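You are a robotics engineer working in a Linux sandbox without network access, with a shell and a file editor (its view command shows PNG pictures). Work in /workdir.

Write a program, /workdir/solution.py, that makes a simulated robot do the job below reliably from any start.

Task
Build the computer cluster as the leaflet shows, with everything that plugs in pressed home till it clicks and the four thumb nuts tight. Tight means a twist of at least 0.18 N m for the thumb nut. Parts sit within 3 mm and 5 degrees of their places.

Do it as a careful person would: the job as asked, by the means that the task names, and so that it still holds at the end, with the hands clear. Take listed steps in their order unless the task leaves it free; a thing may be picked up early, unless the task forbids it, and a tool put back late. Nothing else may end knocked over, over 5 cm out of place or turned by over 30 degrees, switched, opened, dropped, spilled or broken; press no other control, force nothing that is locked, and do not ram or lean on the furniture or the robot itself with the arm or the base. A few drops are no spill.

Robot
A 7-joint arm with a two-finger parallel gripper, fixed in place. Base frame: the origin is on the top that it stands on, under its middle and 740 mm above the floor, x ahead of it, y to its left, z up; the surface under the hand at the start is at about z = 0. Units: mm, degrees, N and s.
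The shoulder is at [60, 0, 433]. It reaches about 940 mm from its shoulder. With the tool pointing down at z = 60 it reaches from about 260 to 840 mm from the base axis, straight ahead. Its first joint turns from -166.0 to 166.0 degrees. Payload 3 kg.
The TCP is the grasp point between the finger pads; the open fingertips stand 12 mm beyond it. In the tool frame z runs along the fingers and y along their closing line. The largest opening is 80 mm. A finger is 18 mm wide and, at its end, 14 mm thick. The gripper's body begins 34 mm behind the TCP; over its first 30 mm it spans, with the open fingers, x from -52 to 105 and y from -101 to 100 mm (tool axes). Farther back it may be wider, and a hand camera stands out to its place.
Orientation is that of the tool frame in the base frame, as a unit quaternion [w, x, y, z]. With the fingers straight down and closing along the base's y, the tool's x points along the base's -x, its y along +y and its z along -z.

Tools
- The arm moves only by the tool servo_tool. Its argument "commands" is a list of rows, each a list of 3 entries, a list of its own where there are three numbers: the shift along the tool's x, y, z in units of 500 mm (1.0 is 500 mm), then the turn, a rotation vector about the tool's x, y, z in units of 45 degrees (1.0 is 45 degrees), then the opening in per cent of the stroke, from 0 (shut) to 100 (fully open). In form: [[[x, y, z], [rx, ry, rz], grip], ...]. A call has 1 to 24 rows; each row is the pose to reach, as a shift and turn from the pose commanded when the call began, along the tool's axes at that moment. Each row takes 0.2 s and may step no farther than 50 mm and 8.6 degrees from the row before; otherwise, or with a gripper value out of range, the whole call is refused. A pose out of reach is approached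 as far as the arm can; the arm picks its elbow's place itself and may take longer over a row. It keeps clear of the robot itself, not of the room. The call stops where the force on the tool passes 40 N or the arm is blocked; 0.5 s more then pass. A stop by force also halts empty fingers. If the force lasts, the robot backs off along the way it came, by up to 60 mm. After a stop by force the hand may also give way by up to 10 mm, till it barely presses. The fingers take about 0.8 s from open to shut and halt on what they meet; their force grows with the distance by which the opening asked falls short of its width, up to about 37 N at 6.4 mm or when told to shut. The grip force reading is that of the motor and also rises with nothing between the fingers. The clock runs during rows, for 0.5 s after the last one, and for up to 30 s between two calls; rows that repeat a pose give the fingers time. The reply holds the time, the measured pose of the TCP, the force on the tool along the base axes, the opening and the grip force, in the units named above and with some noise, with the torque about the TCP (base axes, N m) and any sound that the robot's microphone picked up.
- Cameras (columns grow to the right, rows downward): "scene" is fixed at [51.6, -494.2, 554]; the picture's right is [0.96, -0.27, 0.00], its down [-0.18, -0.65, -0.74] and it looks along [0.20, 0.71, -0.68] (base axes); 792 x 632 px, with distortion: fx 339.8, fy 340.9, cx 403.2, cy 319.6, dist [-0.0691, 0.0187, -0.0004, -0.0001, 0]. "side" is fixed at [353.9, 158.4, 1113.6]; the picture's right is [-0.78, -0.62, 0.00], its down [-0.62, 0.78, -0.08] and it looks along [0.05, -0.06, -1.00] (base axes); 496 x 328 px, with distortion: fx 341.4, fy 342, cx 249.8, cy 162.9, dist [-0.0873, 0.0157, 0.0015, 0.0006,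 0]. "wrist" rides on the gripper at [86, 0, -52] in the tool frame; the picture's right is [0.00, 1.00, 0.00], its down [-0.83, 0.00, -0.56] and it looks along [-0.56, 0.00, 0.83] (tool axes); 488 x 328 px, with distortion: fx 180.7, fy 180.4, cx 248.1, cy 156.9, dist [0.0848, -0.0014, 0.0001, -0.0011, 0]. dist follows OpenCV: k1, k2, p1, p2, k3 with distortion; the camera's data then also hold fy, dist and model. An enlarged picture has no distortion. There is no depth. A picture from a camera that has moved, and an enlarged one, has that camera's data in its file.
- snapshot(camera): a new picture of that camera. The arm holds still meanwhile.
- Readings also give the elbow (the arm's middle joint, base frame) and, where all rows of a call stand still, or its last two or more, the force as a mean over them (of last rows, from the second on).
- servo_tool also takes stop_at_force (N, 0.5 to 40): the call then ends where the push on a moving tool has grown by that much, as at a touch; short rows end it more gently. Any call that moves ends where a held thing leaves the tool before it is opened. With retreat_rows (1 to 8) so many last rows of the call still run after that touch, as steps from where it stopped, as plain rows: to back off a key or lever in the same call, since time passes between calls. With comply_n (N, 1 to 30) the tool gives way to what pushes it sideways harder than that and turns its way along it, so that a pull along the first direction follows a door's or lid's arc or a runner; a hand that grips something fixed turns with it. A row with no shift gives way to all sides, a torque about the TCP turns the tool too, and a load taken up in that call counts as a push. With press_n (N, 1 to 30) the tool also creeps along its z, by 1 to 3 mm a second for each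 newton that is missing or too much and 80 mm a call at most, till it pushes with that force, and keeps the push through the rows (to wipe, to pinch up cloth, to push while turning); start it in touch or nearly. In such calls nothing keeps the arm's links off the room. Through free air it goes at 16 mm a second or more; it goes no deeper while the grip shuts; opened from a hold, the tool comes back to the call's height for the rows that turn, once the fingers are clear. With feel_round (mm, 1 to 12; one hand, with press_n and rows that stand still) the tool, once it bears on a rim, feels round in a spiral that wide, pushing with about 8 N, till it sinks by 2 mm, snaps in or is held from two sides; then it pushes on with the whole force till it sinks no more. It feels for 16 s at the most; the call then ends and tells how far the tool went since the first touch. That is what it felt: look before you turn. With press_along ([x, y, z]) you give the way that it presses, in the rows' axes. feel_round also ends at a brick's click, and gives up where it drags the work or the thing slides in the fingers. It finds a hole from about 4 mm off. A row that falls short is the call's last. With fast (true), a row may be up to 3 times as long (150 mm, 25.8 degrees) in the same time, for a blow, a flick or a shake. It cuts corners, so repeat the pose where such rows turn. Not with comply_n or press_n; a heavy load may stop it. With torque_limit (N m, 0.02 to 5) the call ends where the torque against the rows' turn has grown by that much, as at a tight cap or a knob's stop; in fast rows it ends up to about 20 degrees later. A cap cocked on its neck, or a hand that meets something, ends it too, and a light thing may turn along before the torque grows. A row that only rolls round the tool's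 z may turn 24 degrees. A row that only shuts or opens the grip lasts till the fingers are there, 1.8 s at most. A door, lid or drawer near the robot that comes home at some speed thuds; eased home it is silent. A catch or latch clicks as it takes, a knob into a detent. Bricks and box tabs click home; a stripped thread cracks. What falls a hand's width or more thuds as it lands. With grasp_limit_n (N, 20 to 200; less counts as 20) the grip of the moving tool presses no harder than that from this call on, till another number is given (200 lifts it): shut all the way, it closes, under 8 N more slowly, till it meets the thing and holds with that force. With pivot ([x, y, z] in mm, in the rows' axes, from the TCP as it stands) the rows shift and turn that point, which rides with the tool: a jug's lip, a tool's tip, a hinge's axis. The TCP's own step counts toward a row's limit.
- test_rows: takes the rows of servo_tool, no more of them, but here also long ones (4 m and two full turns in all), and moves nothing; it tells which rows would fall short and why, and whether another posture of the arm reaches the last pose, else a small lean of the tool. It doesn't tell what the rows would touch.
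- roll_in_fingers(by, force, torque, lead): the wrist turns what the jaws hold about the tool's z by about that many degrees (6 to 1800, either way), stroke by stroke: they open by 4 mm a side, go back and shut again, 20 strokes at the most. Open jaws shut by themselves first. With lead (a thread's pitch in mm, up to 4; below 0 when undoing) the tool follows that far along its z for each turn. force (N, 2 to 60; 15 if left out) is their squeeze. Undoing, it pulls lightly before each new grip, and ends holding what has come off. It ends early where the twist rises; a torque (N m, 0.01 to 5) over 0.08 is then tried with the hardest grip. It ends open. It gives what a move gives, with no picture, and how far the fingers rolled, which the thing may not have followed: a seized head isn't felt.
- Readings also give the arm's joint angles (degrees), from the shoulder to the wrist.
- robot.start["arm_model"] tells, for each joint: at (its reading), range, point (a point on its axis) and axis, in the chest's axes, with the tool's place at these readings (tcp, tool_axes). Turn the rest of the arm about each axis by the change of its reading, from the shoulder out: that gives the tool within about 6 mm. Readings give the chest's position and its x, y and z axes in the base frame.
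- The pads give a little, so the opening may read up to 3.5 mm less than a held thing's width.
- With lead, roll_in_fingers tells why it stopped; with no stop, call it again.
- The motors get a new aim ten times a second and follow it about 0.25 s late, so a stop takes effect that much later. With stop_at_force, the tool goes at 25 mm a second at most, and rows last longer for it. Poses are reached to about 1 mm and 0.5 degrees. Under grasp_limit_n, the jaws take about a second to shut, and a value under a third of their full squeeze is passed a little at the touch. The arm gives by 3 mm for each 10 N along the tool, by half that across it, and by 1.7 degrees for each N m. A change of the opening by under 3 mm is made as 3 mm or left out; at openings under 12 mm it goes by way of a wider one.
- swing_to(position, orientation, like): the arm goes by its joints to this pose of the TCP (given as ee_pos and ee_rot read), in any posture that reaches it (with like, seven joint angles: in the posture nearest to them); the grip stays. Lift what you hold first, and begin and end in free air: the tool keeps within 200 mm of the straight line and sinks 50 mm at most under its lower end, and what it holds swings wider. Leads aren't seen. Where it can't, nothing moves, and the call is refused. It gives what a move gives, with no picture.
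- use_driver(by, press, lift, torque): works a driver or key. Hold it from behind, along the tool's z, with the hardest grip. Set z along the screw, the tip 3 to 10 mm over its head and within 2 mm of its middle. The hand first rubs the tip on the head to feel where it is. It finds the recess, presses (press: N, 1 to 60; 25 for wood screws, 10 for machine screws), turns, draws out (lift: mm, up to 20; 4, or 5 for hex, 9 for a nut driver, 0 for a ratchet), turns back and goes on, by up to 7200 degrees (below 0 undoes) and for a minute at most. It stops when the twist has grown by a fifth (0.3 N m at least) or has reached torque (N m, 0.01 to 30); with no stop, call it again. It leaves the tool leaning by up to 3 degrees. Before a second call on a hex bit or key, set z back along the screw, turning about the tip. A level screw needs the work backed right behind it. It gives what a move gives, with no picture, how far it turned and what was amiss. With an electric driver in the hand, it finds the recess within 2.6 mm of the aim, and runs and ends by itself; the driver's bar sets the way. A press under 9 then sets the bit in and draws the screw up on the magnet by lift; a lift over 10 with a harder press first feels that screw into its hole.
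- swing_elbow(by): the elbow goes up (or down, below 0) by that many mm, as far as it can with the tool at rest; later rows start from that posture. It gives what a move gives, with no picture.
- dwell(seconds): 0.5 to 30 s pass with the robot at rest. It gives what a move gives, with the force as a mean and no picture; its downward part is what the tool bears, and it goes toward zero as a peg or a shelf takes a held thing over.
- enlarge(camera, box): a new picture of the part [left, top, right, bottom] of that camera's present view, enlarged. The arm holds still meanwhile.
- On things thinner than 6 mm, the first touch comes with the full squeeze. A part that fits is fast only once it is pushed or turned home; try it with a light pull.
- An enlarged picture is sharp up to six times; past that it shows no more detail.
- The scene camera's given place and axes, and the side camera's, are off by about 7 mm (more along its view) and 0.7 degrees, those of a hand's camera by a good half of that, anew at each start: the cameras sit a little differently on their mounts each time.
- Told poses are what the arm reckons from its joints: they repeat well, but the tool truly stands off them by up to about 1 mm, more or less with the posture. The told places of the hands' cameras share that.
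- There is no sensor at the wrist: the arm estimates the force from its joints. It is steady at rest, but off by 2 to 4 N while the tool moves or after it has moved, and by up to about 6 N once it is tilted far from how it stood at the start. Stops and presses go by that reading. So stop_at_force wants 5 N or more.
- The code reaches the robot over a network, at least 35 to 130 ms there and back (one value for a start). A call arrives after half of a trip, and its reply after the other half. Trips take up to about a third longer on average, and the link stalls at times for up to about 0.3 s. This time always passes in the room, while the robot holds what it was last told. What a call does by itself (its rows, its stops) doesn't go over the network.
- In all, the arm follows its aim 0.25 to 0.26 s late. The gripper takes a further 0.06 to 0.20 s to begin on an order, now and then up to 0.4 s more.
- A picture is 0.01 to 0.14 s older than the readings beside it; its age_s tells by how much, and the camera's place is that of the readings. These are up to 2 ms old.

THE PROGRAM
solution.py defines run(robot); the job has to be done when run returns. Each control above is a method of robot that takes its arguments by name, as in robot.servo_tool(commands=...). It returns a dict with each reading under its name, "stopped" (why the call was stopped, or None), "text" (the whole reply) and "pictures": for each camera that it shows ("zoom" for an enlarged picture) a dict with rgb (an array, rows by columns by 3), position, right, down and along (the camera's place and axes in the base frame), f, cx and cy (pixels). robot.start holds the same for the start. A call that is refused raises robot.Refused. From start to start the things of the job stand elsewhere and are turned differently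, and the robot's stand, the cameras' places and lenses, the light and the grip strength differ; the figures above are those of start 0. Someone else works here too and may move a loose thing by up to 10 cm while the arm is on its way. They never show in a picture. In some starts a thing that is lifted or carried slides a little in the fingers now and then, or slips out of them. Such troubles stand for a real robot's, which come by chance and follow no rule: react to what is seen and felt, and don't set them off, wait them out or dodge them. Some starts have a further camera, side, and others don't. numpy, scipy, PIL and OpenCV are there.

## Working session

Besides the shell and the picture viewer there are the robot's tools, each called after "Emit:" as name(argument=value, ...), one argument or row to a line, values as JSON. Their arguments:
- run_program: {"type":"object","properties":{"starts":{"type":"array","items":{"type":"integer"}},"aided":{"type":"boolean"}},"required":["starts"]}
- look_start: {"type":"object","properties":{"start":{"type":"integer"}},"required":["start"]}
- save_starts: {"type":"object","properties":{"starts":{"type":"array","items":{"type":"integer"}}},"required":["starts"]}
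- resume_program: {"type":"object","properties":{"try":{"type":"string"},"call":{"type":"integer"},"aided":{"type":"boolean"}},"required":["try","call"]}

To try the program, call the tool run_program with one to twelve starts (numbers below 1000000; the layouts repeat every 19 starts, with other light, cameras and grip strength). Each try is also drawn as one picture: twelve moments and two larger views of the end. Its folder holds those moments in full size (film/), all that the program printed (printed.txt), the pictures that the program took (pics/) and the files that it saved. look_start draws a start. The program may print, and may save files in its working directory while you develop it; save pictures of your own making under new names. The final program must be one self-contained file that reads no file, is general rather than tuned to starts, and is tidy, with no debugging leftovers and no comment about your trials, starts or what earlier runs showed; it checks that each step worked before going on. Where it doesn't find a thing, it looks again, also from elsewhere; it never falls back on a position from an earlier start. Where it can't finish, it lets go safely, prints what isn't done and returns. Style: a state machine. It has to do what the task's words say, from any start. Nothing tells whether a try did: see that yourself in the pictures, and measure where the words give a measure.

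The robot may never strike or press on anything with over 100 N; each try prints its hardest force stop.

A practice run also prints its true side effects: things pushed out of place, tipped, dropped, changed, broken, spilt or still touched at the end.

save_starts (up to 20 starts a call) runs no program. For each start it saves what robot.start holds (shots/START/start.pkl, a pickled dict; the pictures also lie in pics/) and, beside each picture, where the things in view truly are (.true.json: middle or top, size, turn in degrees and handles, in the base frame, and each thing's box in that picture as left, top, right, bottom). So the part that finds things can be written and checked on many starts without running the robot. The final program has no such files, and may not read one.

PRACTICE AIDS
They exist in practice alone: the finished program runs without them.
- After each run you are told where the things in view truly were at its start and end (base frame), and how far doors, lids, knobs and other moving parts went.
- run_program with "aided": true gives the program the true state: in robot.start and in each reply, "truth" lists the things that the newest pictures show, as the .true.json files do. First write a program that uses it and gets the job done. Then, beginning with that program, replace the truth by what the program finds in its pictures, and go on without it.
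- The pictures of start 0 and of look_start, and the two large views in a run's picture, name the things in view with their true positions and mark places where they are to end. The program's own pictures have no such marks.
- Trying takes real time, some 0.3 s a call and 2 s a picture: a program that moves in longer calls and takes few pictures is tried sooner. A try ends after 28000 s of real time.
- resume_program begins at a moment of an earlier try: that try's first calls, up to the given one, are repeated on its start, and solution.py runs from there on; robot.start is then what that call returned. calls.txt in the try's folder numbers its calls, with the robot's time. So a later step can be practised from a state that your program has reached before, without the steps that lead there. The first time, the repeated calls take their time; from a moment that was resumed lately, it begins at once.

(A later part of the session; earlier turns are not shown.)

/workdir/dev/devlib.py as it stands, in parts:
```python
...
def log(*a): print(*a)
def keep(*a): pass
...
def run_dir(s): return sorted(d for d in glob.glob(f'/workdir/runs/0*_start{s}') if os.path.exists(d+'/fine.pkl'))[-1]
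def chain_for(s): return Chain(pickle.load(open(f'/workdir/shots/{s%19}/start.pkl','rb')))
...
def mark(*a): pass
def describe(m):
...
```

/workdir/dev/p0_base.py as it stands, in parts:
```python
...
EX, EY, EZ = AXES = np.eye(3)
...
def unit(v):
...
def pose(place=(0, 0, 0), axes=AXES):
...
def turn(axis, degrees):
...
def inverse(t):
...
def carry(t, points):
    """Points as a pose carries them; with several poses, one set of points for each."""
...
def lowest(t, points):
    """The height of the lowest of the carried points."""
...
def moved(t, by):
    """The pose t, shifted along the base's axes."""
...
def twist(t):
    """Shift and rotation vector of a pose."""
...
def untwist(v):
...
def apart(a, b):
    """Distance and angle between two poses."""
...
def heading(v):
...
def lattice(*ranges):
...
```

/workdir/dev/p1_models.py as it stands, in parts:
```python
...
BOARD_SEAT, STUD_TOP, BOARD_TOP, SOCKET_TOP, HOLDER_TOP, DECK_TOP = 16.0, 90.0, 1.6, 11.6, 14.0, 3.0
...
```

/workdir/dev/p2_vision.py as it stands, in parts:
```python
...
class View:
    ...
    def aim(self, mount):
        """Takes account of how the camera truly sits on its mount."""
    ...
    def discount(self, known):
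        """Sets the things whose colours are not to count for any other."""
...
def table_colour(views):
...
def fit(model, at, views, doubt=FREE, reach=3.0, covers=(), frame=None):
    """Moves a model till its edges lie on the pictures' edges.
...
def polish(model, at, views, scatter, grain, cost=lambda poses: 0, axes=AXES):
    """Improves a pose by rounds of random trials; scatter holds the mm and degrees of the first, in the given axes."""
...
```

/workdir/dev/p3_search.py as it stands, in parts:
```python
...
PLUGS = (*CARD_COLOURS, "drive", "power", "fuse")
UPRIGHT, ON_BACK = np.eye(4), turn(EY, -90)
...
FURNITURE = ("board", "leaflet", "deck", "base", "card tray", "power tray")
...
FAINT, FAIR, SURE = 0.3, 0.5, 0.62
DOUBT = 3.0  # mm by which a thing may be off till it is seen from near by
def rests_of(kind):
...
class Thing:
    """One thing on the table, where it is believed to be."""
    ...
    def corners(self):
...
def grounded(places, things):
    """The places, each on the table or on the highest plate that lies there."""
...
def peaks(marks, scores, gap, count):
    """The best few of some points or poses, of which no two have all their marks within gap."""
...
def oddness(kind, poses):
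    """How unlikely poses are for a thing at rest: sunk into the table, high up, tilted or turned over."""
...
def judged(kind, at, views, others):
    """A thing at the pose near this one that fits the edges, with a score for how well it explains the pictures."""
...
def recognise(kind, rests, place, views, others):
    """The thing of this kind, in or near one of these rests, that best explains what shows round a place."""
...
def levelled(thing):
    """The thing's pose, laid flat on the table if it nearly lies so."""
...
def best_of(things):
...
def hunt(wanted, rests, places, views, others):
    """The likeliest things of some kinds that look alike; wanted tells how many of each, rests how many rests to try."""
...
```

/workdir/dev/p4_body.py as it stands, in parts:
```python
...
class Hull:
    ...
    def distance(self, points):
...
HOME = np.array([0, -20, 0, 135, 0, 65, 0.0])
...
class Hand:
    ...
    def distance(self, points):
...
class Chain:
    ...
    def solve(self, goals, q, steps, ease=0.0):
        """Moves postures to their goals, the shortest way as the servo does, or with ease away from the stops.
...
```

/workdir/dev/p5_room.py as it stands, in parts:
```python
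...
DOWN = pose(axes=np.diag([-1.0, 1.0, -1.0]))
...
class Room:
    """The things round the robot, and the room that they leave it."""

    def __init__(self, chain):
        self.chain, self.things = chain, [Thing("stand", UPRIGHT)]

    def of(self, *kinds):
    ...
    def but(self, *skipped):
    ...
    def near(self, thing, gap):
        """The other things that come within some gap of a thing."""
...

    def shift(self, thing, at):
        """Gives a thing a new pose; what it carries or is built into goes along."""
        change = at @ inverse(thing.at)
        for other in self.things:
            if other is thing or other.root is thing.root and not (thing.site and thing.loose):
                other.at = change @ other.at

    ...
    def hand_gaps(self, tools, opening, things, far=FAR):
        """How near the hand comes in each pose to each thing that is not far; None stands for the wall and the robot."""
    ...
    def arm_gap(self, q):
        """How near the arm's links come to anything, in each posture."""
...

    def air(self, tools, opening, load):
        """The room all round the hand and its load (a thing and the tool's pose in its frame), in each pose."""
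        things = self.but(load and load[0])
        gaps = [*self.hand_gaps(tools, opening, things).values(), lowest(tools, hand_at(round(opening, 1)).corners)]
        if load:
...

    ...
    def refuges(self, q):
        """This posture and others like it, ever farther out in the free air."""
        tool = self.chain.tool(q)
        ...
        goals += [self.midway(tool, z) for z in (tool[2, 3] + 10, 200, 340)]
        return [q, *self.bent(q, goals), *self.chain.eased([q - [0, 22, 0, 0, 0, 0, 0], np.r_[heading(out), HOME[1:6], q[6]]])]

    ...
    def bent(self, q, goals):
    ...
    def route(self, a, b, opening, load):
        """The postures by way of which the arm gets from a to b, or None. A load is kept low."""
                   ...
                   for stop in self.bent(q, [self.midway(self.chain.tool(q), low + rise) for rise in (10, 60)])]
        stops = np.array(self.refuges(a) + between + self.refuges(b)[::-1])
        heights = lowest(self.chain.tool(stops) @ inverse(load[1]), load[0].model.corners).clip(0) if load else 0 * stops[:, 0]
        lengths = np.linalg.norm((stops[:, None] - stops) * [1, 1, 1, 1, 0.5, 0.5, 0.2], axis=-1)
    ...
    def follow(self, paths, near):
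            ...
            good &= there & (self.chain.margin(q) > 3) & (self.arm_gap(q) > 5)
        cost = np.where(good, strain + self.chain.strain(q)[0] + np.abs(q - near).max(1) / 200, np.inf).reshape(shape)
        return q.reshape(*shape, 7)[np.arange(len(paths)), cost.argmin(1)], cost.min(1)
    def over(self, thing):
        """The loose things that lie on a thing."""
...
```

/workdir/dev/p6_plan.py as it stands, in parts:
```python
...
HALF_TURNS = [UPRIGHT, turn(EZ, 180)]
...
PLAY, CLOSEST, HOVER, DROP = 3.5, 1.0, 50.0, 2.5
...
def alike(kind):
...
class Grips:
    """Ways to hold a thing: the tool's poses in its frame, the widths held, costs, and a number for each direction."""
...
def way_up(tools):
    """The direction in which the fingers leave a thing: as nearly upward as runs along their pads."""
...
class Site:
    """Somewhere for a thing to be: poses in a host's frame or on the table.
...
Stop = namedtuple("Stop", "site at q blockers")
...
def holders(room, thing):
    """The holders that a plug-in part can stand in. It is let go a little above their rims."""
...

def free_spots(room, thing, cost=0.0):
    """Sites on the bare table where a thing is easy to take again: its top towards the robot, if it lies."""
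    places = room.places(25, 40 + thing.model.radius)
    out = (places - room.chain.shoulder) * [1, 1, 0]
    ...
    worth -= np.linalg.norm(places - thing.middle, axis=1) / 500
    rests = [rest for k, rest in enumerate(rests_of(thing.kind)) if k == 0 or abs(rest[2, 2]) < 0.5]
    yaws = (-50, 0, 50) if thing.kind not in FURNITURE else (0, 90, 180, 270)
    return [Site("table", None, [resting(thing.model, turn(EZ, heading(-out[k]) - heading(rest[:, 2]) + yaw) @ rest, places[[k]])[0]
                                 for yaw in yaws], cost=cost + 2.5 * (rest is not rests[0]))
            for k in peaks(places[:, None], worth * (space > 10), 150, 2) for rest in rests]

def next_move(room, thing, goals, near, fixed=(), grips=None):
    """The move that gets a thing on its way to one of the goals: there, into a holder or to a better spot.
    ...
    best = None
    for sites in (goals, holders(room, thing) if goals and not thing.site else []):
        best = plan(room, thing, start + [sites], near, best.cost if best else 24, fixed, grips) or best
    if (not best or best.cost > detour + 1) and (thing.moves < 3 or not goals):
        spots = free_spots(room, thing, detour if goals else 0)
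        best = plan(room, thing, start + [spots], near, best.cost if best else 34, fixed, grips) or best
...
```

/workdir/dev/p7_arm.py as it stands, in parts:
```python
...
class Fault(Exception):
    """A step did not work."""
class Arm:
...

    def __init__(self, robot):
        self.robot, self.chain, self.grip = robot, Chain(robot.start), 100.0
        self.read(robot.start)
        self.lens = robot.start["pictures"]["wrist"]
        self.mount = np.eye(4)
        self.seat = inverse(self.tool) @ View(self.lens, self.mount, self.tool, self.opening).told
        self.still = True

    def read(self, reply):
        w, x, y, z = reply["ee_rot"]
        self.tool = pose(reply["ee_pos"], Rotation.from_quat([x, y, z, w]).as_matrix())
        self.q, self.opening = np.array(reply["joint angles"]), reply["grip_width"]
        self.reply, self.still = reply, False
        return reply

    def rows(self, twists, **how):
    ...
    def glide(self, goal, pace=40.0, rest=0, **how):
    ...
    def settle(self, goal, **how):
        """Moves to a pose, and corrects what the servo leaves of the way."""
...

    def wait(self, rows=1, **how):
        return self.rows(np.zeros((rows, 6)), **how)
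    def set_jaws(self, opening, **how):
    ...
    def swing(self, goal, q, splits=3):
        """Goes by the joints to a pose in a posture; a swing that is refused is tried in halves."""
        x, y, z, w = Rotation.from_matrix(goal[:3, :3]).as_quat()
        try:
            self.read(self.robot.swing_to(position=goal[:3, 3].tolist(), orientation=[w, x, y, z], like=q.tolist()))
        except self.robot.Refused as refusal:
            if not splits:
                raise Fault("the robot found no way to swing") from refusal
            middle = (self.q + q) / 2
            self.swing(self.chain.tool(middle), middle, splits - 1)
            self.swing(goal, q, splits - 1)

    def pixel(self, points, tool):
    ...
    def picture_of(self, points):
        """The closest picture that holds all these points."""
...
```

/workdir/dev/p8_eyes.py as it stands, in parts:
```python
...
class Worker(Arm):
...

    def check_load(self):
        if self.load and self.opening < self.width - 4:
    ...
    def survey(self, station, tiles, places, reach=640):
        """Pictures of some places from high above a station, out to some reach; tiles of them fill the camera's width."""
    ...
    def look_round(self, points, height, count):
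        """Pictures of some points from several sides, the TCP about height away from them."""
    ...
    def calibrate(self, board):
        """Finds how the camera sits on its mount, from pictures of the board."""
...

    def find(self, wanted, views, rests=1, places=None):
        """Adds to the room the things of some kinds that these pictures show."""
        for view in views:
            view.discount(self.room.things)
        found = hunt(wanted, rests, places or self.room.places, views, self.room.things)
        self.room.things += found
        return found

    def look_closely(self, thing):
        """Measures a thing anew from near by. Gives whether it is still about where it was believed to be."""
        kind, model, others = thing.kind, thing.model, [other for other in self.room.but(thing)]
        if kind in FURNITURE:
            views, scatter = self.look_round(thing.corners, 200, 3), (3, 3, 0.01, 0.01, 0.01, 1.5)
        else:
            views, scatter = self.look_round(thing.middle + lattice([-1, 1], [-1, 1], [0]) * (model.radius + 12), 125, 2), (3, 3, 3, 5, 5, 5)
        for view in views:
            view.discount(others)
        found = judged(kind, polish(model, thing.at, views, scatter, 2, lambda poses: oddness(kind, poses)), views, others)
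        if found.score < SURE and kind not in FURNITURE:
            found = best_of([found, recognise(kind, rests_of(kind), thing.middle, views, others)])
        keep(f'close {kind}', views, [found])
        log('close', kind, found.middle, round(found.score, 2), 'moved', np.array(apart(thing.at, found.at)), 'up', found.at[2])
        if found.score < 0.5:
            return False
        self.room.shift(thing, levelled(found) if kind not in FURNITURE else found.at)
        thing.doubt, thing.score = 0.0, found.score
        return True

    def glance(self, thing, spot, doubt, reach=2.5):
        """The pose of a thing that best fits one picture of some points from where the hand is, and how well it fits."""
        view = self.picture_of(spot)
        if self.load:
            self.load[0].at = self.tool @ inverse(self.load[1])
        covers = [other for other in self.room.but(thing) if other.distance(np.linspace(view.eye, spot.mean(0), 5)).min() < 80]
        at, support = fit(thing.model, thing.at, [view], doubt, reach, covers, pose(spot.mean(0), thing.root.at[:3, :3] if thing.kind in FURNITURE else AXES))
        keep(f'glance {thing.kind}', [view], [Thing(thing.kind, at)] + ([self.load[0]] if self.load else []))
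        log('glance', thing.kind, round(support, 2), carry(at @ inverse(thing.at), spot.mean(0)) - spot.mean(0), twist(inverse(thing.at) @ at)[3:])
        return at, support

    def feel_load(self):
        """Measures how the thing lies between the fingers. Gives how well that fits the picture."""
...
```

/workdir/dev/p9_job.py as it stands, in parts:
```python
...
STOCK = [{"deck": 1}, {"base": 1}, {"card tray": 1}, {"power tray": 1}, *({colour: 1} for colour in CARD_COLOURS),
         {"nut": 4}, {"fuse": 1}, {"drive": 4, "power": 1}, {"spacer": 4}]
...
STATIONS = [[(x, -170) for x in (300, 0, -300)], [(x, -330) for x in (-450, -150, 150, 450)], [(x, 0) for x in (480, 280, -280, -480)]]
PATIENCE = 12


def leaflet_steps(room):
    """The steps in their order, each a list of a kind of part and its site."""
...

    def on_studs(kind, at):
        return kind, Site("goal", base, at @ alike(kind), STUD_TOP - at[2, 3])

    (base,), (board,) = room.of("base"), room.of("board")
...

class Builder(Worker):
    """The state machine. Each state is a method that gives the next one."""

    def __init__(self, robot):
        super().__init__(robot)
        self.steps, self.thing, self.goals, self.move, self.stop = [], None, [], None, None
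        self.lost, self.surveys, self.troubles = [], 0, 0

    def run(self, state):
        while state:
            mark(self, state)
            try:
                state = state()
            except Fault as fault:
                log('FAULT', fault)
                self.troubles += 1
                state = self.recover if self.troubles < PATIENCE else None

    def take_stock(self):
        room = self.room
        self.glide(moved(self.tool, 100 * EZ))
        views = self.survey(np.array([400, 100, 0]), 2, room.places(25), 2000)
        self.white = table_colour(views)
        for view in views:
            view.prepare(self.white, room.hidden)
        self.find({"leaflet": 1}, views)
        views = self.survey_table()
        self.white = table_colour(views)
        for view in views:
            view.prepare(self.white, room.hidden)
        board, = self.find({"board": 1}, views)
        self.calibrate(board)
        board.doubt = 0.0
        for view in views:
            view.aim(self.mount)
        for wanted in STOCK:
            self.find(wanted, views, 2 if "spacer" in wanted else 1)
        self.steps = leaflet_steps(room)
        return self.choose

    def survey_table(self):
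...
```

```bash
cd /workdir/dev; python3 - <<'E'
def sub(f, a, b):
    s = open(f).read(); assert s.count(a) == 1, (f, a[:50], s.count(a)); open(f, 'w').write(s.replace(a, b))
sub('p5_room.py', '''        self.chain, self.things = chain, [Thing("stand", UPRIGHT)]
''', '''        self.chain, self.things, self.refused = chain, [Thing("stand", UPRIGHT)], np.zeros((0, 7))
''')
sub('p5_room.py', '''    def air(self, tools, opening, load):''', '''    def allowed(self, q):
        """Which postures are unlike those that the robot has refused."""
        return (np.abs(q[:, None] - self.refused).max(-1) > 6).all(-1)

    def air(self, tools, opening, load):''')
sub('p5_room.py', '''        stops = np.array(self.refuges(a) + between + self.refuges(b)[::-1])
''', '''        stops = np.array(self.refuges(a) + between + self.refuges(b))
        stops = np.array([a, *stops[self.allowed(stops)], b])
''')
sub('p5_room.py', '''"""This posture and others like it, ever farther out in the free air."""''', '''"""Postures like this one, ever farther out in the free air."""''')
sub('p5_room.py', "        return [q, *self.bent(q, goals),", "        return [*self.bent(q, goals),")
sub('p5_room.py', '''        cost = np.where(good, strain''', '''        cost = np.where(good & self.allowed(q), strain''')
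sub('p5_room.py', '''    def shift(self, thing, at):''', '''    def uppermost(self, host):
        """The last plate that was built onto a host, or the host itself."""
        plates = [plate for kind in ("deck", "board") for plate in self.of(kind) if plate.site and plate.root is host.root]
        return (plates + [host])[0]

    def shift(self, thing, at):''')
sub('p6_plan.py', '''def free_spots(room, thing, cost=0.0):
    """Sites on the bare table where a thing is easy to take again: its top towards the robot, if it lies."""
''', '''def free_spots(room, thing, cost, grips):
    """Sites on the bare table where a thing is easy to take again: its top towards the robot, if it lies.

    A thing that is in the hand may also be set down just as it hangs there.
    """
''')
sub('p6_plan.py', '''    rests = [rest for k, rest in enumerate(rests_of(thing.kind)) if k == 0 or abs(rest[2, 2]) < 0.5]
''', '''    rests = [(rest, 2.5 * (k > 0)) for k, rest in enumerate(rests_of(thing.kind)) if k == 0 or abs(rest[2, 2]) < 0.5]
    rests += [(DOWN @ pose(axes=grips.tools[0, :3, :3].T), 12)] if grips else []
''')
sub('p6_plan.py', '''cost=cost + 2.5 * (rest is not rests[0]))
            for k in peaks(places[:, None], worth * (space > 10), 150, 2) for rest in rests]''', '''cost=cost + extra)
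            for k in peaks(places[:, None], worth * (space > 10), 150, 2) for rest, extra in rests]''')
sub('p6_plan.py', "holders(room, thing) if goals and not thing.site else []", "holders(room, thing) if (goals or grips) and not thing.site else []")
sub('p6_plan.py', "free_spots(room, thing, detour if goals else 0)", "free_spots(room, thing, detour if goals else 0, grips)")
sub('p6_plan.py', "(thing.moves < 3 or not goals)", "(thing.moves < 3 or grips or not goals)")

sub('p7_arm.py', '''        """Goes by the joints to a pose in a posture; a swing that is refused is tried in halves."""
''', '''        """Goes by the joints to a pose in a posture; a swing that is refused is tried in halves. Gives whether it went."""
''')
sub('p7_arm.py', '''        except self.robot.Refused as refusal:
            if not splits:
                raise Fault("the robot found no way to swing") from refusal
            middle = (self.q + q) / 2
            self.swing(self.chain.tool(middle), middle, splits - 1)
            self.swing(goal, q, splits - 1)
''', '''        except self.robot.Refused:
            middle = (self.q + q) / 2
            return splits > 0 and self.swing(self.chain.tool(middle), middle, splits - 1) and self.swing(goal, q, splits - 1)
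        return not self.reply["stopped"] and apart(self.tool, goal)[0] < 10
''')
sub('p7_arm.py', '''    def wait(self, rows=1, **how):''', '''    def roll(self, degrees, advance=0.0, **how):
        """Turns the hand about its own axis while it advances along it. Gives how far it turned."""
        before, count = self.tool, int(np.ceil(abs(degrees) / 23)) or 1
        self.rows([np.array([0, 0, advance, 0, 0, degrees]) * k / count for k in range(1, count + 1)], **how)
        return (heading((inverse(before) @ self.tool)[:, 0]) - degrees / 2 + 180) % 360 - 180 + degrees / 2

    def wait(self, rows=1, **how):''')

s = open('p8_eyes.py').read()
a, b = s.index('    def __init__'), s.index('    def check_load')
s = s[:a] + '''    def __init__(self, robot):
        super().__init__(robot)
        self.room, self.white, self.absent = Room(self.chain), None, []
        self.load, self.taken, self.width = None, None, 0.0

    def travel(self, goal, q):
        stops = self.room.route(self.q, q, self.opening, self.load)
        for stop, tool in [(stop, self.chain.tool(stop)) for stop in (stops or [])[:-1]] + [(q, goal)]:
            there = stops is not None and self.swing(tool, stop)
            self.check_load()
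            if not there:
                self.room.refused = np.vstack([self.room.refused, stop])
                raise Fault("the arm did not get through")

''' + s[b:]
a = s.index('    def find(')
s = s[:a] + '''    def find(self, wanted, views, rests=1, places=None):
        """Adds to the room the things of some kinds that these pictures show; one that was absent is the same again."""
        room, places = self.room, places or self.room.places
        for view in views:
            view.discount(room.things)
        plates = [] if set(wanted) & set(FURNITURE) else room.things
        found = hunt(wanted, rests, lambda step: grounded(places(step), plates), views, room.things)
        for new in found:
            thing = next((old for old in self.absent if old.kind == new.kind), new)
            self.absent = [old for old in self.absent if old is not thing]
            room.things.append(thing)
            sides = HALF_TURNS if thing.kind in ("base", "deck") else [UPRIGHT]
            room.shift(thing, min((new.at @ side for side in sides), key=lambda at: apart(at, thing.at)[1]))
            thing.score, thing.doubt = new.score, DOUBT
        return found

    def look_closely(self, thing):
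        """Measures a thing anew from near by. Gives whether it is still about where it was believed to be."""
        kind, model, others = thing.kind, thing.model, self.room.but(thing)
        if kind in FURNITURE:
            views = self.look_round(thing.corners, 200, 3)
            scatter = (3, 3, 2, 1.5, 1.5, 1.5) if thing.loose else (3, 3, 0.01, 0.01, 0.01, 1.5)
        else:
            views = self.look_round(thing.middle + lattice([-1, 1], [-1, 1], [0]) * (model.radius + 12), 125, 2)
            scatter = (3, 3, 3, 5, 5, 5)
        for view in views:
            view.discount(others)
        if thing.site:
            at, support = fit(model, thing.at, views, (3, 3, 1, 0.3, 0.3, 2), 3, self.room.near(thing, 20))
            keep(f'close {kind}', views, [Thing(kind, at)])
            log('close in site', kind, round(support, 2), twist(inverse(thing.at) @ at))
            if support > 0.45:
                self.room.shift(thing, at)
                thing.doubt = 0.0
                return True
            thing.site = None if thing.loose else thing.site
        found = judged(kind, polish(model, thing.at, views, scatter, 2, lambda poses: oddness(kind, poses)), views, others)
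        if found.score < SURE and thing.loose:
            found = best_of([found, recognise(kind, rests_of(kind), thing.middle, views, others)])
        keep(f'close {kind}', views, [found])
        log('close', kind, found.middle, round(found.score, 2), 'moved', np.array(apart(thing.at, found.at)), 'up', found.at[2])
        if found.score < (FAIR if thing.loose else 0.4):
            return False
        self.room.shift(thing, levelled(found))
        thing.doubt, thing.score = 0.0, max(found.score, SURE)
        return True

    def match(self, thing, view, spot, doubt, reach=2.5, aside=0.0):
        """The pose of a thing that best fits one picture round a spot, and how well; it may lie some mm aside."""
        if self.load:
            self.load[0].at = self.tool @ inverse(self.load[1])
        covers = [other for other in self.room.but(thing) if other.distance(np.linspace(view.eye, spot, 5)).min() < 80]
        frame = pose(spot, thing.at[:3, :3] if thing.kind in FURNITURE else AXES)
        at, support = fit(thing.model, thing.at, [view], doubt, reach, covers, frame)
        for offset in lattice([-aside, 0, aside], [-aside, 0, aside], [0]):
            if offset.any() and support < 0.55:
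                other, better = fit(thing.model, moved(thing.at, offset), [view], doubt, reach, covers, frame)
                at, support = (other, better) if better > support + 0.08 else (at, support)
        keep(f'glance {thing.kind}', [view], [Thing(thing.kind, at)] + ([self.load[0]] if self.load else []))
        log('glance', thing.kind, round(support, 2), carry(at @ inverse(thing.at), spot) - spot, twist(inverse(thing.at) @ at)[3:])
        return at, support

    def glance(self, thing, doubt):
        """The same, for a new picture of the whole thing from where the hand is."""
        return self.match(thing, self.picture_of(thing.corners), thing.middle, doubt)

    def feel_load(self, covers=()):
        """Measures how the thing lies between the fingers. Gives whether it has slid there."""
        self.check_load()
        thing, at = self.load[0], self.tool @ inverse(self.taken)
        view, doubt = self.picture_of(carry(at, thing.model.corners)), (1.2, 0.3, 1.2, 0.4, 2, 0.4)
        thing.at, support = fit(thing.model, at, [view], doubt, 1.5, covers, self.tool)
        up, across = way_up(self.tool), self.tool[:3, 1]
        other = polish(thing.model, moved(at, -2 * up), [view], (1.5, 0.1, 4, 0.1, 6, 0.1), 1.5,
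                       lambda poses: 0.004 * np.linalg.norm(carry(poses, [thing.model.middle])[:, 0] - thing.middle, axis=1),
                       np.array([np.cross(across, up), across, up]).T)
        other, better = fit(thing.model, other, [view], doubt, 2, covers, self.tool)
        way = np.linalg.norm(carry(other, thing.model.corners) - thing.corners, axis=1).max()
        slid = way > 1 and better > support + 0.04 + 0.005 * way
        if slid:
            thing.at, self.taken = other, inverse(other) @ self.tool
        self.load = thing, inverse(thing.at) @ self.tool
        keep(f'load {thing.kind}', [view], [thing])
        log('load', thing.kind, np.array([support, better, way]), twist(inverse(self.tool) @ thing.at @ inverse(at) @ self.tool), self.opening, 'SLID' * int(slid))
        return slid


'''
open('p8_eyes.py', 'w').write(s)

s = open('p9_job.py').read()
s = s.replace("PATIENCE = 12\n", '''LOOKOUTS = [(400, 100, 0), (350, -250, 0), (250, 400, 0)]
PITCH, THREAD_START, RUN_DOWN, TIGHT = 1.0, 7.0, 1500, 0.22
PATIENCE = 60
''')
s = s.replace('''    def on_studs(kind, at):
        return kind, Site("goal", base, at @ alike(kind), STUD_TOP - at[2, 3])
''', '''    def on_studs(kind, at):
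        return kind, Site("goal", base, at @ alike(kind), STUD_TOP - at[2, 3], roll=30 * (kind == "nut"))
''')
s = s[:s.index('class Builder')] + '''class Builder(Worker):
    """The state machine. Each state is a method that gives the next one."""

    def __init__(self, robot):
        super().__init__(robot)
        self.steps, self.thing, self.goals, self.move, self.stop = [], None, [], None, None
        self.calibrated, self.lost, self.flaws = False, [], []
        self.surveys, self.searches, self.attempts, self.troubles = 0, 0, 0, 0

    def run(self, state):
        while state:
            mark(self, state)
            try:
                state = state()
            except (Fault, self.robot.Refused) as fault:
                log('FAULT', fault)
                self.troubles += 1
                state = self.recover if self.troubles < PATIENCE + 20 else None
        self.report()

    # --- learning where things are

    def rise(self):
        self.glide(moved(self.tool, 100 * EZ))
        return self.choose

    def balance(self, views):
        self.white = table_colour(views)
        for view in views:
            view.prepare(self.white, self.room.hidden)
        return views

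    def find_leaflet(self):
        """The leaflet shows where the table is."""
        views = self.survey(np.array(LOOKOUTS[self.troubles % len(LOOKOUTS)]), 2, self.room.places(25), 2000)
        if not views or not self.find({"leaflet": 1}, self.balance(views)):
            raise Fault("the leaflet was not seen")
        return self.choose

    def survey_table(self):
        """Pictures of the whole table, from other stations each time."""
        stations = STATIONS[self.surveys % len(STATIONS)]
        self.surveys += 1
        return [view for station in stations for view in self.survey(carry(self.room.table, [*station, 0]), 5, self.room.places(25))]

    def take_stock(self):
        """Finds the board, calibrates the camera on it, and then finds all the rest."""
        self.room.things = self.room.of("stand", "leaflet")
        views = self.balance(self.survey_table())
        if not self.find({"board": 1}, views) or not self.calibrate(*self.room.of("board")):
            raise Fault("the board was not seen well")
        self.calibrated = True
        for view in views:
            view.aim(self.mount)
        for wanted in STOCK:
            self.find(wanted, views, 2 if "spacer" in wanted else 1)
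        return self.choose

    def missing(self):
        """How many things of each kind aren't known."""
        return sum(map(Counter, STOCK), Counter(board=1)) - Counter(thing.kind for thing in self.room.things)

    def search_table(self):
        self.searches += 1
        views = self.survey_table()
        for kind, count in self.missing().items():
            self.find({kind: count}, views, len(rests_of(kind)))
        return self.choose

    def search_near(self):
        """Looks for a thing round where it was last. One that is fixed and doesn't show elsewhere is still there."""
        def places(step):
            found = self.room.places(step)
            return found[np.linalg.norm((found - middle)[:, :2], axis=1) < 190]

        thing = self.lost[-1]
        middle, aside = thing.middle, 90 * unit(np.cross(EZ, thing.middle - self.chain.shoulder))
        views = [view for station in (middle - aside, middle + aside) for view in self.survey(station, 5, places(25))]
        self.lost.pop()
        if not self.find({thing.kind: 1}, views, len(rests_of(thing.kind)), places) and not thing.loose:
            self.absent.remove(thing)
            self.room.things.append(thing)
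            thing.doubt = 0.0
        return self.choose

    def lose(self, thing):
        """Takes a thing out of the room. If it was really seen there, it will be looked for near by."""
        self.room.things.remove(thing)
        self.absent.append(thing)
        self.lost += [thing] * int(thing.score > FAIR or not thing.loose)
        self.troubles += 1

    def inspect(self):
        if not self.look_closely(self.thing):
            self.lose(self.thing)
        return self.choose

    # --- deciding

    def open_sites(self):
        """For each step that is not done, what is left of it."""
        filled = [thing.site for thing in self.room.things + self.absent]
        return [left for step in self.steps for left in [[(kind, site) for kind, site in step if site not in filled]] if left]

    def choose(self):
        """Finds what to do next: to look for something, or to move a part of the present step or what is in its way."""
        room = self.room
        if self.steps and not self.open_sites() or self.troubles > PATIENCE:
            return None
        if not self.calibrated:
            return self.take_stock if room.of("leaflet") else self.find_leaflet
        if self.lost:
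            return self.search_near
        self.thing = next((thing for thing in room.things if thing.loose and thing.score < 0.55), None)
        if self.thing:
            return self.inspect
        if self.missing() and self.surveys < 2:
            return self.search_table
        if room.of("base") and room.of("board"):
            self.steps = self.steps or leaflet_steps(room)
            parts = [thing for thing in room.of(*dict(self.open_sites()[0])) if thing.loose]
            parts.sort(key=lambda part: (len(part.failed) // 2, not part.site, len(room.over(part)), -part.moves, part.doubt, -part.score))
            state = next(filter(None, map(self.prepare, parts)), None)
            if state:
                return state
        if self.missing() and self.searches < len(STATIONS):
            return self.search_table
        self.thing = next((thing for thing in room.things if thing.doubt and thing.kind not in ("stand", "leaflet")), None)
        return self.inspect if self.thing else self.uncover

    def uncover(self):
        """While something is missing, moves the things that lie highest, as it may be under them."""
        covers = [thing for thing in self.room.things if thing.loose and not thing.moves and not thing.site and self.missing()]
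        covers.sort(key=lambda thing: -max(thing.corners[:, 2].reshape(-1)[np.argsort(thing.corners[:, 2])[:4]]))
        state = next(filter(None, (self.prepare(thing, aside=True) for thing in covers[:4])), None)
        self.searches = len(STATIONS) - 1
        return state

    def prepare(self, thing, waiting=(), aside=False):
        """The state that gets a thing on its way, or first deals with what hinders that. None if there is none."""
        room, waiting = self.room, (*waiting, thing)
        if thing.doubt:
            self.thing = thing
            return self.inspect
        for other in room.over(thing):
            state = other not in waiting and self.prepare(other, waiting)
            if state:
                return state
        goals = [] if aside else [site for kind, site in self.open_sites()[0] if kind == thing.kind][:1]
        while len(waiting) < 7:
            move = next_move(room, thing, goals, self.q, waiting)
            if not move:
                break
            host = move.stops[1].site.host
            if host and room.uppermost(host).doubt:
                return self.prepare(room.uppermost(host))
            blockers = [other for stop in move.stops for other in stop.blockers]
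            if not blockers:
                self.thing, self.goals, self.move = thing, goals, move
                return self.pick
            state = self.prepare(blockers[0], waiting)
            if state:
                return state
            waiting += (blockers[0],)
        return None

    # --- moving a thing

    def hover(self, at, grip, height):
        tool = at @ grip
        return moved(tool, way_up(tool) * height)

    def pick(self):
        thing, (_, grip, self.width, (start, self.stop)) = self.thing, self.move
        log('PICK', thing.kind, describe(self.move))
        thing.at, self.attempts = start.at, 0
        thing.failed.append(grip)
        self.set_jaws(self.width + 2 * PLAY)
        self.travel(self.hover(thing.at, grip, HOVER), start.q)
        at, support = self.glance(thing, (2, 2, 0.3, 0.3, 0.3, 2))
        if support < 0.33 or np.linalg.norm(carry(at, thing.model.middle) - thing.middle) > 3.5:
            raise Fault(f"the {thing.kind} is not where it was")
        self.settle(self.hover(at, grip, 22), stop_at_force=10)
        if self.glide(at @ grip, rest=1, stop_at_force=10)["stopped"] and apart(self.tool, at @ grip)[0] > 1.5:
            raise Fault("the fingers met something")
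        off = twist(inverse(at @ grip) @ self.tool)
        log('at grip', off)
        self.set_jaws(0)
        self.distrust(self.room.near(thing, 4))
        thing.at, thing.site, self.taken = at, None, grip @ untwist(off * [1, 0, 1, 0, 1, 0])
        self.load = thing, self.taken
        if abs(self.opening - self.width + 1) > 3:
            raise Fault(f"the fingers did not close on the {thing.kind}")
        self.glide(moved(self.tool, way_up(self.tool) * HOVER), 10)
        return self.replan if self.feel_load() else self.bring

    def distrust(self, things):
        for thing in things:
            thing.doubt = DOUBT if thing.loose else thing.doubt

    def replan(self):
        """Finds where the thing in the hand can go as it is held now; after some attempts it is only put down."""
        thing, grip = self.load
        self.attempts += 1
        goals = self.goals if self.attempts < 4 and self.troubles <= PATIENCE else []
        move = next_move(self.room, thing, goals, self.q, self.room.things, Grips([grip], [self.width], [0.0], [0]))
        if not move or self.attempts > 7:
            self.stop = Stop(Site("table", None, []), moved(thing.at, -thing.corners[:, 2].min() * EZ), self.q, [])
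            return self.put_down
        self.stop, = move.stops
        log('REPLAN', thing.kind, describe(move))
        return self.bring

    def bring(self):
        self.travel(self.hover(self.stop.at, self.load[1], self.stop.site.depth + HOVER), self.stop.q)
        if self.stop.site.host:
            return self.align
        return self.replan if self.feel_load() and self.attempts < 7 else self.put_down

    def put_down(self):
        thing, grip = self.load
        if not self.glide(self.hover(self.stop.at, grip, 8), 20, stop_at_force=10)["stopped"]:
            self.glide(self.hover(self.stop.at, grip, -0.5), 2, stop_at_force=6)
        thing.moves += 1
        return self.release

    def align(self):
        """Closes in on the site, with the load and the host in the same camera's view."""
        room, thing, site = self.room, self.load[0], self.stop.site
        plate, doubt = room.uppermost(site.host), (1.5, 1.5, 0.4, 0.1, 0.1, 0.5)
        local = min(site.local, key=lambda local: np.abs(site.host.at @ local - self.stop.at).sum())
        span = np.maximum(thing.model.hi - thing.model.middle, 30) + 10
        for height in (25, 4):
            self.settle(site.host.at @ local @ shift(z=site.depth + height) @ self.load[1], stop_at_force=10)
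            if self.feel_load():
                return self.replan
            around = carry(site.host.at @ local, lattice([-span[0], span[0]], [-span[1], span[1]], [0, site.depth]))
            view, spot = self.picture_of(around), around.mean(0)
            if height > 20:
                at, support = self.match(plate, view, spot, doubt, aside=4)
                if support < 0.25 and self.attempts < 4 and len(thing.failed) < 3:
                    plate.doubt, self.attempts = DOUBT, 4
                    raise Fault(f"the {plate.kind} is not where it was")
                room.shift(plate, at if support > 0.25 else plate.at)
            if height < 20 or plate is not site.host:
                at, support = self.match(site.host, view, spot, doubt, 1.5)
                room.shift(site.host, at if support > 0.25 else site.host.at)
        self.stop = self.stop._replace(at=site.host.at @ local)
        return self.insert

    def standoff(self):
        """How high the load is above its site."""
        log('   standoff', twist(inverse(self.stop.at) @ self.tool @ inverse(self.load[1])), self.reply['force'])
        return (inverse(self.stop.at) @ self.tool @ inverse(self.load[1]))[2, 3]

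    def insert(self):
        """Lowers the load into its site, feels for the opening if it meets the rim, and presses a plug home."""
        (thing, grip), site = self.load, self.stop.site
        plug, down = site.use == "goal" and thing.kind in PLUGS, (-self.stop.at[:3, 2] @ self.tool[:3, :3]).tolist()
        rim = site.depth - 1.2 if plug else THREAD_START if thing.kind == "nut" else 1.5
        self.settle(self.stop.at @ shift(z=site.depth + 2) @ grip, stop_at_force=10)
        self.glide(self.stop.at @ grip, 2, stop_at_force=6)
        if self.standoff() > rim:
            self.wait(4, press_n=28 if plug else 10, feel_round=3, press_along=down)
            log('felt', self.reply['text'][self.reply['text'].find('chest axes') + 60:][:300].replace('\\n', ' | '))
        for force in (26, 30) * plug:
            if not self.reply.get("heard") and self.standoff() > 0:
                self.wait(12, press_n=force, press_along=down)
        self.check_load()
        clicked = plug and self.reply.get("heard")
        if not clicked and site.use == "holder":
            self.feel_load([site.host])
        if self.standoff() > (3 if clicked else 1.2 if plug else rim + 0.5):
            self.glide(self.hover(self.stop.at, grip, site.depth + 30), 5)
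            raise Fault(f"the {thing.kind} did not go in")
        thing.site = site
        return self.tighten if thing.kind == "nut" else self.release

    def roll_room(self, way):
        """How far the hand can roll, one way or the other."""
        limit, q, roll = np.max(way * np.array(self.reply.get(ROLL_READING, (90, -90)))), self.q[None], 0
        things = [thing for thing in self.room.things if thing.root is not self.load[0].root]
        while roll + 15 <= min(limit, 265):
            tool = (self.tool @ turn(EZ, way * (roll + 10)))[None]
            q = self.chain.solve(tool, q, 3)[0]
            gaps = self.room.hand_gaps(tool, self.width + 2 * PLAY, things, 12)
            if min(self.room.arm_gap(q)[0] - 3, gaps.pop(None)[0] + 12, *(gap[0] - 3 for gap in gaps.values())) < 0:
                break
            roll += 10
        return way * roll

    def tighten(self):
        """Screws the nut down, stroke by stroke, till three in a row meet the twist at once."""
        turned, stalls = 0.0, 0
        for _ in range(90):
            stroke = self.roll_room(1)
            gained = self.roll(stroke, np.clip(self.standoff(), 0, stroke / 360 * PITCH), torque_limit=TIGHT)
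            turned, stalls = turned + gained, stalls + 1 if self.reply["stopped"] and gained < 25 else 0
            log('stroke', stroke, round(gained), round(turned), stalls, self.reply['torque'][2])
            if stalls > 2 and turned > RUN_DOWN or turned > 3 * RUN_DOWN:
                break
            if stalls > 2:
                self.set_jaws(self.width + 2 * PLAY)
                self.roll(self.roll_room(1))
                self.set_jaws(0)
                turned += self.roll(self.roll_room(-1))
                continue
            self.set_jaws(self.width + 2 * PLAY)
            self.roll(self.roll_room(-1))
            self.set_jaws(0)
            self.check_load()
        self.flaws += ["a thumb nut did not come tight"] * (stalls < 3)
        return self.release

    def release(self):
        (thing, grip), site = self.load, self.stop.site
        thing.at, self.load = self.stop.at if thing.site else self.tool @ inverse(grip), None
        self.set_jaws(self.width + 2 * PLAY)
        log('opened', twist(inverse(self.stop.at @ grip) @ self.tool)[:3], self.reply['force'])
        self.glide(moved(self.tool, way_up(self.tool) * (site.depth + HOVER)), 15)
        thing.doubt = DOUBT if thing.loose or thing.kind in FURNITURE else 0.0
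        if site.use == "holder":
            thing.at = thing.at @ shift(z=-DROP)
            at, support = self.glance(thing, (1.5, 1.5, 0.5, 1, 1, 2))
            thing.at, thing.doubt = (at, 0.0) if support > 0.5 else (thing.at, DOUBT)
        if site.host and self.attempts < 4:
            thing.failed, self.searches = thing.failed[:-1], 0
        return self.choose

    def recover(self):
        """Backs away, and distrusts what was known of the thing in work."""
        if self.load and abs(self.opening - self.width + 1) > 3:
            thing, grip = self.load
            thing.at, thing.site, self.load = self.tool @ inverse(grip), None, None
            self.lose(thing)
            self.distrust(other for other in self.room.things if other.distance(thing.middle * [1, 1, 0]) < 60)
            self.set_jaws(max(self.opening, self.width) + 2 * PLAY)
        if self.room.air(self.tool[None], self.opening, self.load)[0] < 15:
            self.glide(moved(self.tool, way_up(self.tool) * HOVER), 10, stop_at_force=15)
        if self.load:
            self.feel_load()
            return self.replan
        self.distrust([self.thing] if self.thing else [])
        return self.choose

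    def report(self):
        left = Counter(kind for step in self.open_sites() for kind, _ in step)
        flaws = self.flaws + [f"{count} x {kind} not built in" for kind, count in left.items()]
        flaws += ["the board or the base was not found"] * (not self.steps)
        print("Not done: " + "; ".join(flaws) if flaws else "The cluster is built.")


def run(robot):
    builder = Builder(robot)
    builder.run(builder.rise)
'''
s = s.replace("PATIENCE = 60\n", 'ROLL_READING = "joints allow a turn about the tool\'s z of"\nPATIENCE = 60\n')
open('p9_job.py', 'w').write(s)
E
cat > t_sim.py <<'E'
from devlib import *
class Sim(Builder):
    def __init__(self, room):
        self.room, self.chain, self.q, self.absent, self.lost = room, room.chain, HOME, [], []
        self.steps, self.calibrated, self.troubles, self.surveys, self.searches = [], True, 0, 9, 9
    def missing(self): return Counter()
def simulate(room,name,verbose):
    b=Sim(room); n=0; T0=time.process_time()
    for t in room.things: t.score=max(t.score,.7)
    while n<70:
        t0=time.process_time(); state=b.choose()
        if state is None: break
        if state.__name__=='inspect': b.thing.doubt=0; continue
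        if state.__name__=='uncover':
            left=b.open_sites()[0]; print(name,'STUCK',[k for k,_ in left],[t.middle.round() for t in room.of(*dict(left)) if t.loose]); b.steps=[[x for x in s if x not in left] for s in b.steps]; continue
        t,m=b.thing,b.move; a,c=m.stops; t.at=a.at; t1=time.process_time()
        r1=room.route(b.q,a.q,m.width+7,None); r2=room.route(a.q,c.q,m.width,(t,m.grip)); b.q=c.q; n+=1
        hs=r2 and lowest(room.chain.tool(np.array(r2))@inverse(m.grip),t.model.corners).round().astype(int).tolist()
        line=f"{name} {t.kind} {describe(m._replace(cost=m.cost-c.site.cost))} {r1 and len(r1)} {hs} {t1-t0:.0f}+{time.process_time()-t1:.0f}s"
        if verbose or r1 is None or r2 is None or m.cost-c.site.cost>{'fuse':7,'drive':5}.get(t.kind,4) or (c.site.use=='table' and t.moves) or max(hs)>200: print(line,flush=True)
        t.at=c.at@shift(z=-DROP*(c.site.use=='holder')); t.site=c.site if c.site.use!='table' else None; t.moves+=c.site.use=='table'
    print(name,'moves',n,'staged',sum(t.moves for t in room.things),f'{time.process_time()-T0:.0f}s')
def room_of(s):
    f=f'/tmp/room{s}.pkl'; room=Room(chain_for(s))
    things=pickle.load(open(f,'rb')) if os.path.exists(f) else pickle.load(open(run_dir(s)+'/fine_more.pkl','rb'))['things']
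    room.things=[Thing(k,a) for k,a in things]; return room
if __name__=='__main__':
    for s in map(int,sys.argv[2:]): simulate(room_of(s),s,sys.argv[1]=='v')
E
python3 t_sim.py v 9 2>&1 | cut -c1-170
```

```text
9 drive 4.1 w29 tcp[12  0  1] -> table 20° [273. 251.   5.] 20° [ 61. 535.   5.] 2 [55, 50, 50] 1+0s
9 drive 3.1 w29 tcp[11  0  1] -> table -2° [143. 362.   5.] 0° [ 87. 434.   5.] 1 [50] 1+0s
9 board 2.7 w13 tcp[ 8  4 18] -> goal 10° [224. 362.  -0.] 10° [283.  51.  15.] 1 [32, 47, 139, 139] 0+0s
9 red 4.6 w44 tcp[18  0 34] -> holder 50° [512. 297.   3.] -40° [429. 302.  17.] 5 [80, 64] 1+1s
9 red 1.5 w16 tcp[ 4 -7 21] -> goal 0° [429. 302.  14.] -0° [306. 123.  27.] 2 [65, 60, 77, 160, 112, 77] 0+1s
9 yellow 3.8 w44 tcp[17  0 36] -> holder -25° [519. 465.   3.] 65° [429. 254.  17.] 4 [80, 64] 0+0s
9 yellow 1.6 w16 tcp[ 4 -4 35] -> goal 0° [429. 254.  14.] 0° [306.  83.  27.] 2 [65, 189, 77] 0+0s
9 blue 2.8 w36 tcp[ 18 -18  18] -> table 5° [441. 158.   3.] 5° [242. 431.   4.] 3 [52, 50] 1+0s
9 blue 4.5 w44 tcp[18  0 34] -> holder 50° [242. 431.   4.] -40° [429. 302.  17.] 2 [64] 0+0s
9 blue 2.0 w16 tcp[ 4 -4 35] -> goal 0° [429. 302.  14.] 0° [305.  43.  27.] 2 [65, 184, 77] 0+0s
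9 purple 3.5 w44 tcp[17  0 22] -> holder -26° [426. 450.   4.] 65° [429. 398.  17.] 2 [45, 36, 64] 0+0s
9 purple 1.7 w16 tcp[ 4 -4 35] -> goal 0° [429. 398.  14.] 0° [305.   3.  27.] 2 [92, 102, 112, 77] 0+1s
9 drive 5.0 w29 tcp[11  0 27] -> holder 50° [ 61. 535.   5.] -40° [364. 255.  17.] 3 [95, 39, 64] 0+0s
9 drive 2.7 w10 tcp[ 0  0 35] -> goal 0° [364. 255.  14.] -0° [248. 123.  27.] 2 [132, 179, 77] 0+0s
9 drive 3.9 w29 tcp[11  0 19] -> holder -30° [ 87. 434.   5.] 60° [365. 399.  17.] 4 [74, 64] 0+0s
9 drive 1.7 w10 tcp[ 0  0 32] -> goal -5° [365. 399.  14.] -5° [248.  83.  27.] 2 [66, 174, 77] 0+1s
9 drive 1.9 w29 tcp[12  0 15] -> table 1° [421.  95.   5.] 0° [239. 455.   5.] 3 [60, 50] 0+0s
9 drive 3.4 w29 tcp[11  0 19] -> holder -30° [239. 455.   5.] 60° [365. 399.  17.] 2 [48, 44, 64] 0+0s
9 drive 1.7 w10 tcp[ 0  0 32] -> goal -5° [365. 399.  14.] -5° [247.  43.  27.] 2 [58, 87, 112, 77] 0+1s
9 drive 7.0 w29 tcp[16  0 22] -> holder -25° [372. 197.   5.] 65° [365. 399.  17.] 2 [98, 45, 64] 0+0s
9 drive 1.8 w10 tcp[ 0  0 32] -> goal -5° [365. 399.  14.] -5° [247.   3.  27.] 2 [83, 112, 77] 0+1s
9 fuse 3.2 w18 tcp[11  0  5] -> table -1° [ 288. -409.    3.] 0° [  97. -527.    3.] 4 [50] 1+0s
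9 fuse 8.6 w18 tcp[-13   0  15] -> holder 50° [  97. -527.    3.] -40° [429. 350.  17.] 2 [241, 437, 64] 0+3s
9 fuse 4.4 w7 tcp[ 0  5 22] -> goal -5° [429. 350.  14.] -5° [257. -32.  27.] 1 [67, 66, 77, 77] 1+0s
9 power 5.4 w38 tcp[12  0 29] -> holder 40° [ 583. -311.   10.] -50° [ 422. -326.   16.] 5 [49, 41, 99, 64] 0+0s
9 power 2.2 w38 tcp[-5  0 30] -> goal 0° [ 422. -326.   14.] 0° [297. -32.  27.] 2 [117, 67, 79, 151, 112, 77] 0+0s
9 spacer 2.0 w15 tcp[ 0  0 49] -> goal 0° [ 303. -302.   -0.] 0° [334. -50.  17.] 3 [59, 140] 0+0s
9 spacer 3.3 w15 tcp[ 4  0 56] -> goal 5° [ 444. -232.    4.] 5° [232. -50.  17.] 2 [39, 106, 152, 115] 1+0s
9 spacer 2.1 w15 tcp[ 0  0 49] -> goal -0° [ 386. -159.    4.] -0° [335. 152.  17.] 5 [58, 63, 139] 1+0s
9 spacer 2.6 w15 tcp[ 0  0 59] -> goal -0° [ 353. -434.    0.] -0° [233. 152.  17.] 3 [100, 100, 99, 139] 1+1s
9 deck 1.4 w14 tcp[ 0  0 19] -> goal 0° [ 170. -254.    0.] 0° [283.  51.  77.] 4 [49, 95, 139] 0+0s
9 nut 2.7 w25 tcp[ 5  0 17] -> goal -1° [ 543. -203.   -0.] 0° [334. -50.  80.] 3 [266, 175, 140] 0+1s
9 nut 3.6 w25 tcp[ 0  0 21] -> goal -6° [470. -91.  -0.] -5° [232. -50.  80.] 2 [50, 51, 101, 140] 1+0s
9 nut 2.3 w25 tcp[ 0  0 17] -> goal 1° [407. -46.  -0.] 0° [335. 152.  80.] 2 [59, 59, 139] 0+0s
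9 nut 2.4 w25 tcp[ 0  0 17] -> goal 1° [478.  -3.  -0.] 0° [233. 152.  80.] 3 [108, 59, 139, 139] 0+1s
9 moves 35 staged 5 32s
```

```bash
cd /workdir/dev; ls; wc -l p*.py; cat build.py
```

```text
build.py
calib0.py
devlib.py
exp_lib.py
grid.py
kin0.py
leaflet.png
lg.sh
meas.py
old
p0_base.py
p1_models.py
p2_vision.py
p3_search.py
p4_body.py
p5_room.py
p6_plan.py
p7_arm.py
p8_eyes.py
p9_job.py
shape.py
sheet.py
t_all.py
t_big.py
t_ck.py
t_close.py
t_dbg.py
t_k.py
t_plan.py
t_search.py
t_show.py
t_sim.py
t_tune.py
x8.npy
x_exp.py
x_log.py
x_order.py
x_survey.py
x_wide.py
    99 p0_base.py
   261 p1_models.py
   281 p2_vision.py
   178 p3_search.py
   158 p4_body.py
   203 p5_room.py
   265 p6_plan.py
    92 p7_arm.py
   184 p8_eyes.py
   388 p9_job.py
  2109 total
import glob,sys,os,re
os.chdir(os.path.dirname(os.path.abspath(__file__)))
src=''.join(open(f).read() for f in sorted(glob.glob('p[0-9]_*.py')))
if 'final' in sys.argv: src=re.sub(r'(?m)^ *(log|keep|mark)\(.*\n','',src)
else:
    for extra in sys.argv[1:]+['x_log.py']: src+='\n\n'+(f"RESUME = {tuple(extra.split(':'))}" if ':' in extra else open(extra).read())
open('../solution.py','w').write(src.rstrip()+'\n')
compile(src,'solution.py','exec'); print(len(src.splitlines()),'lines')
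```

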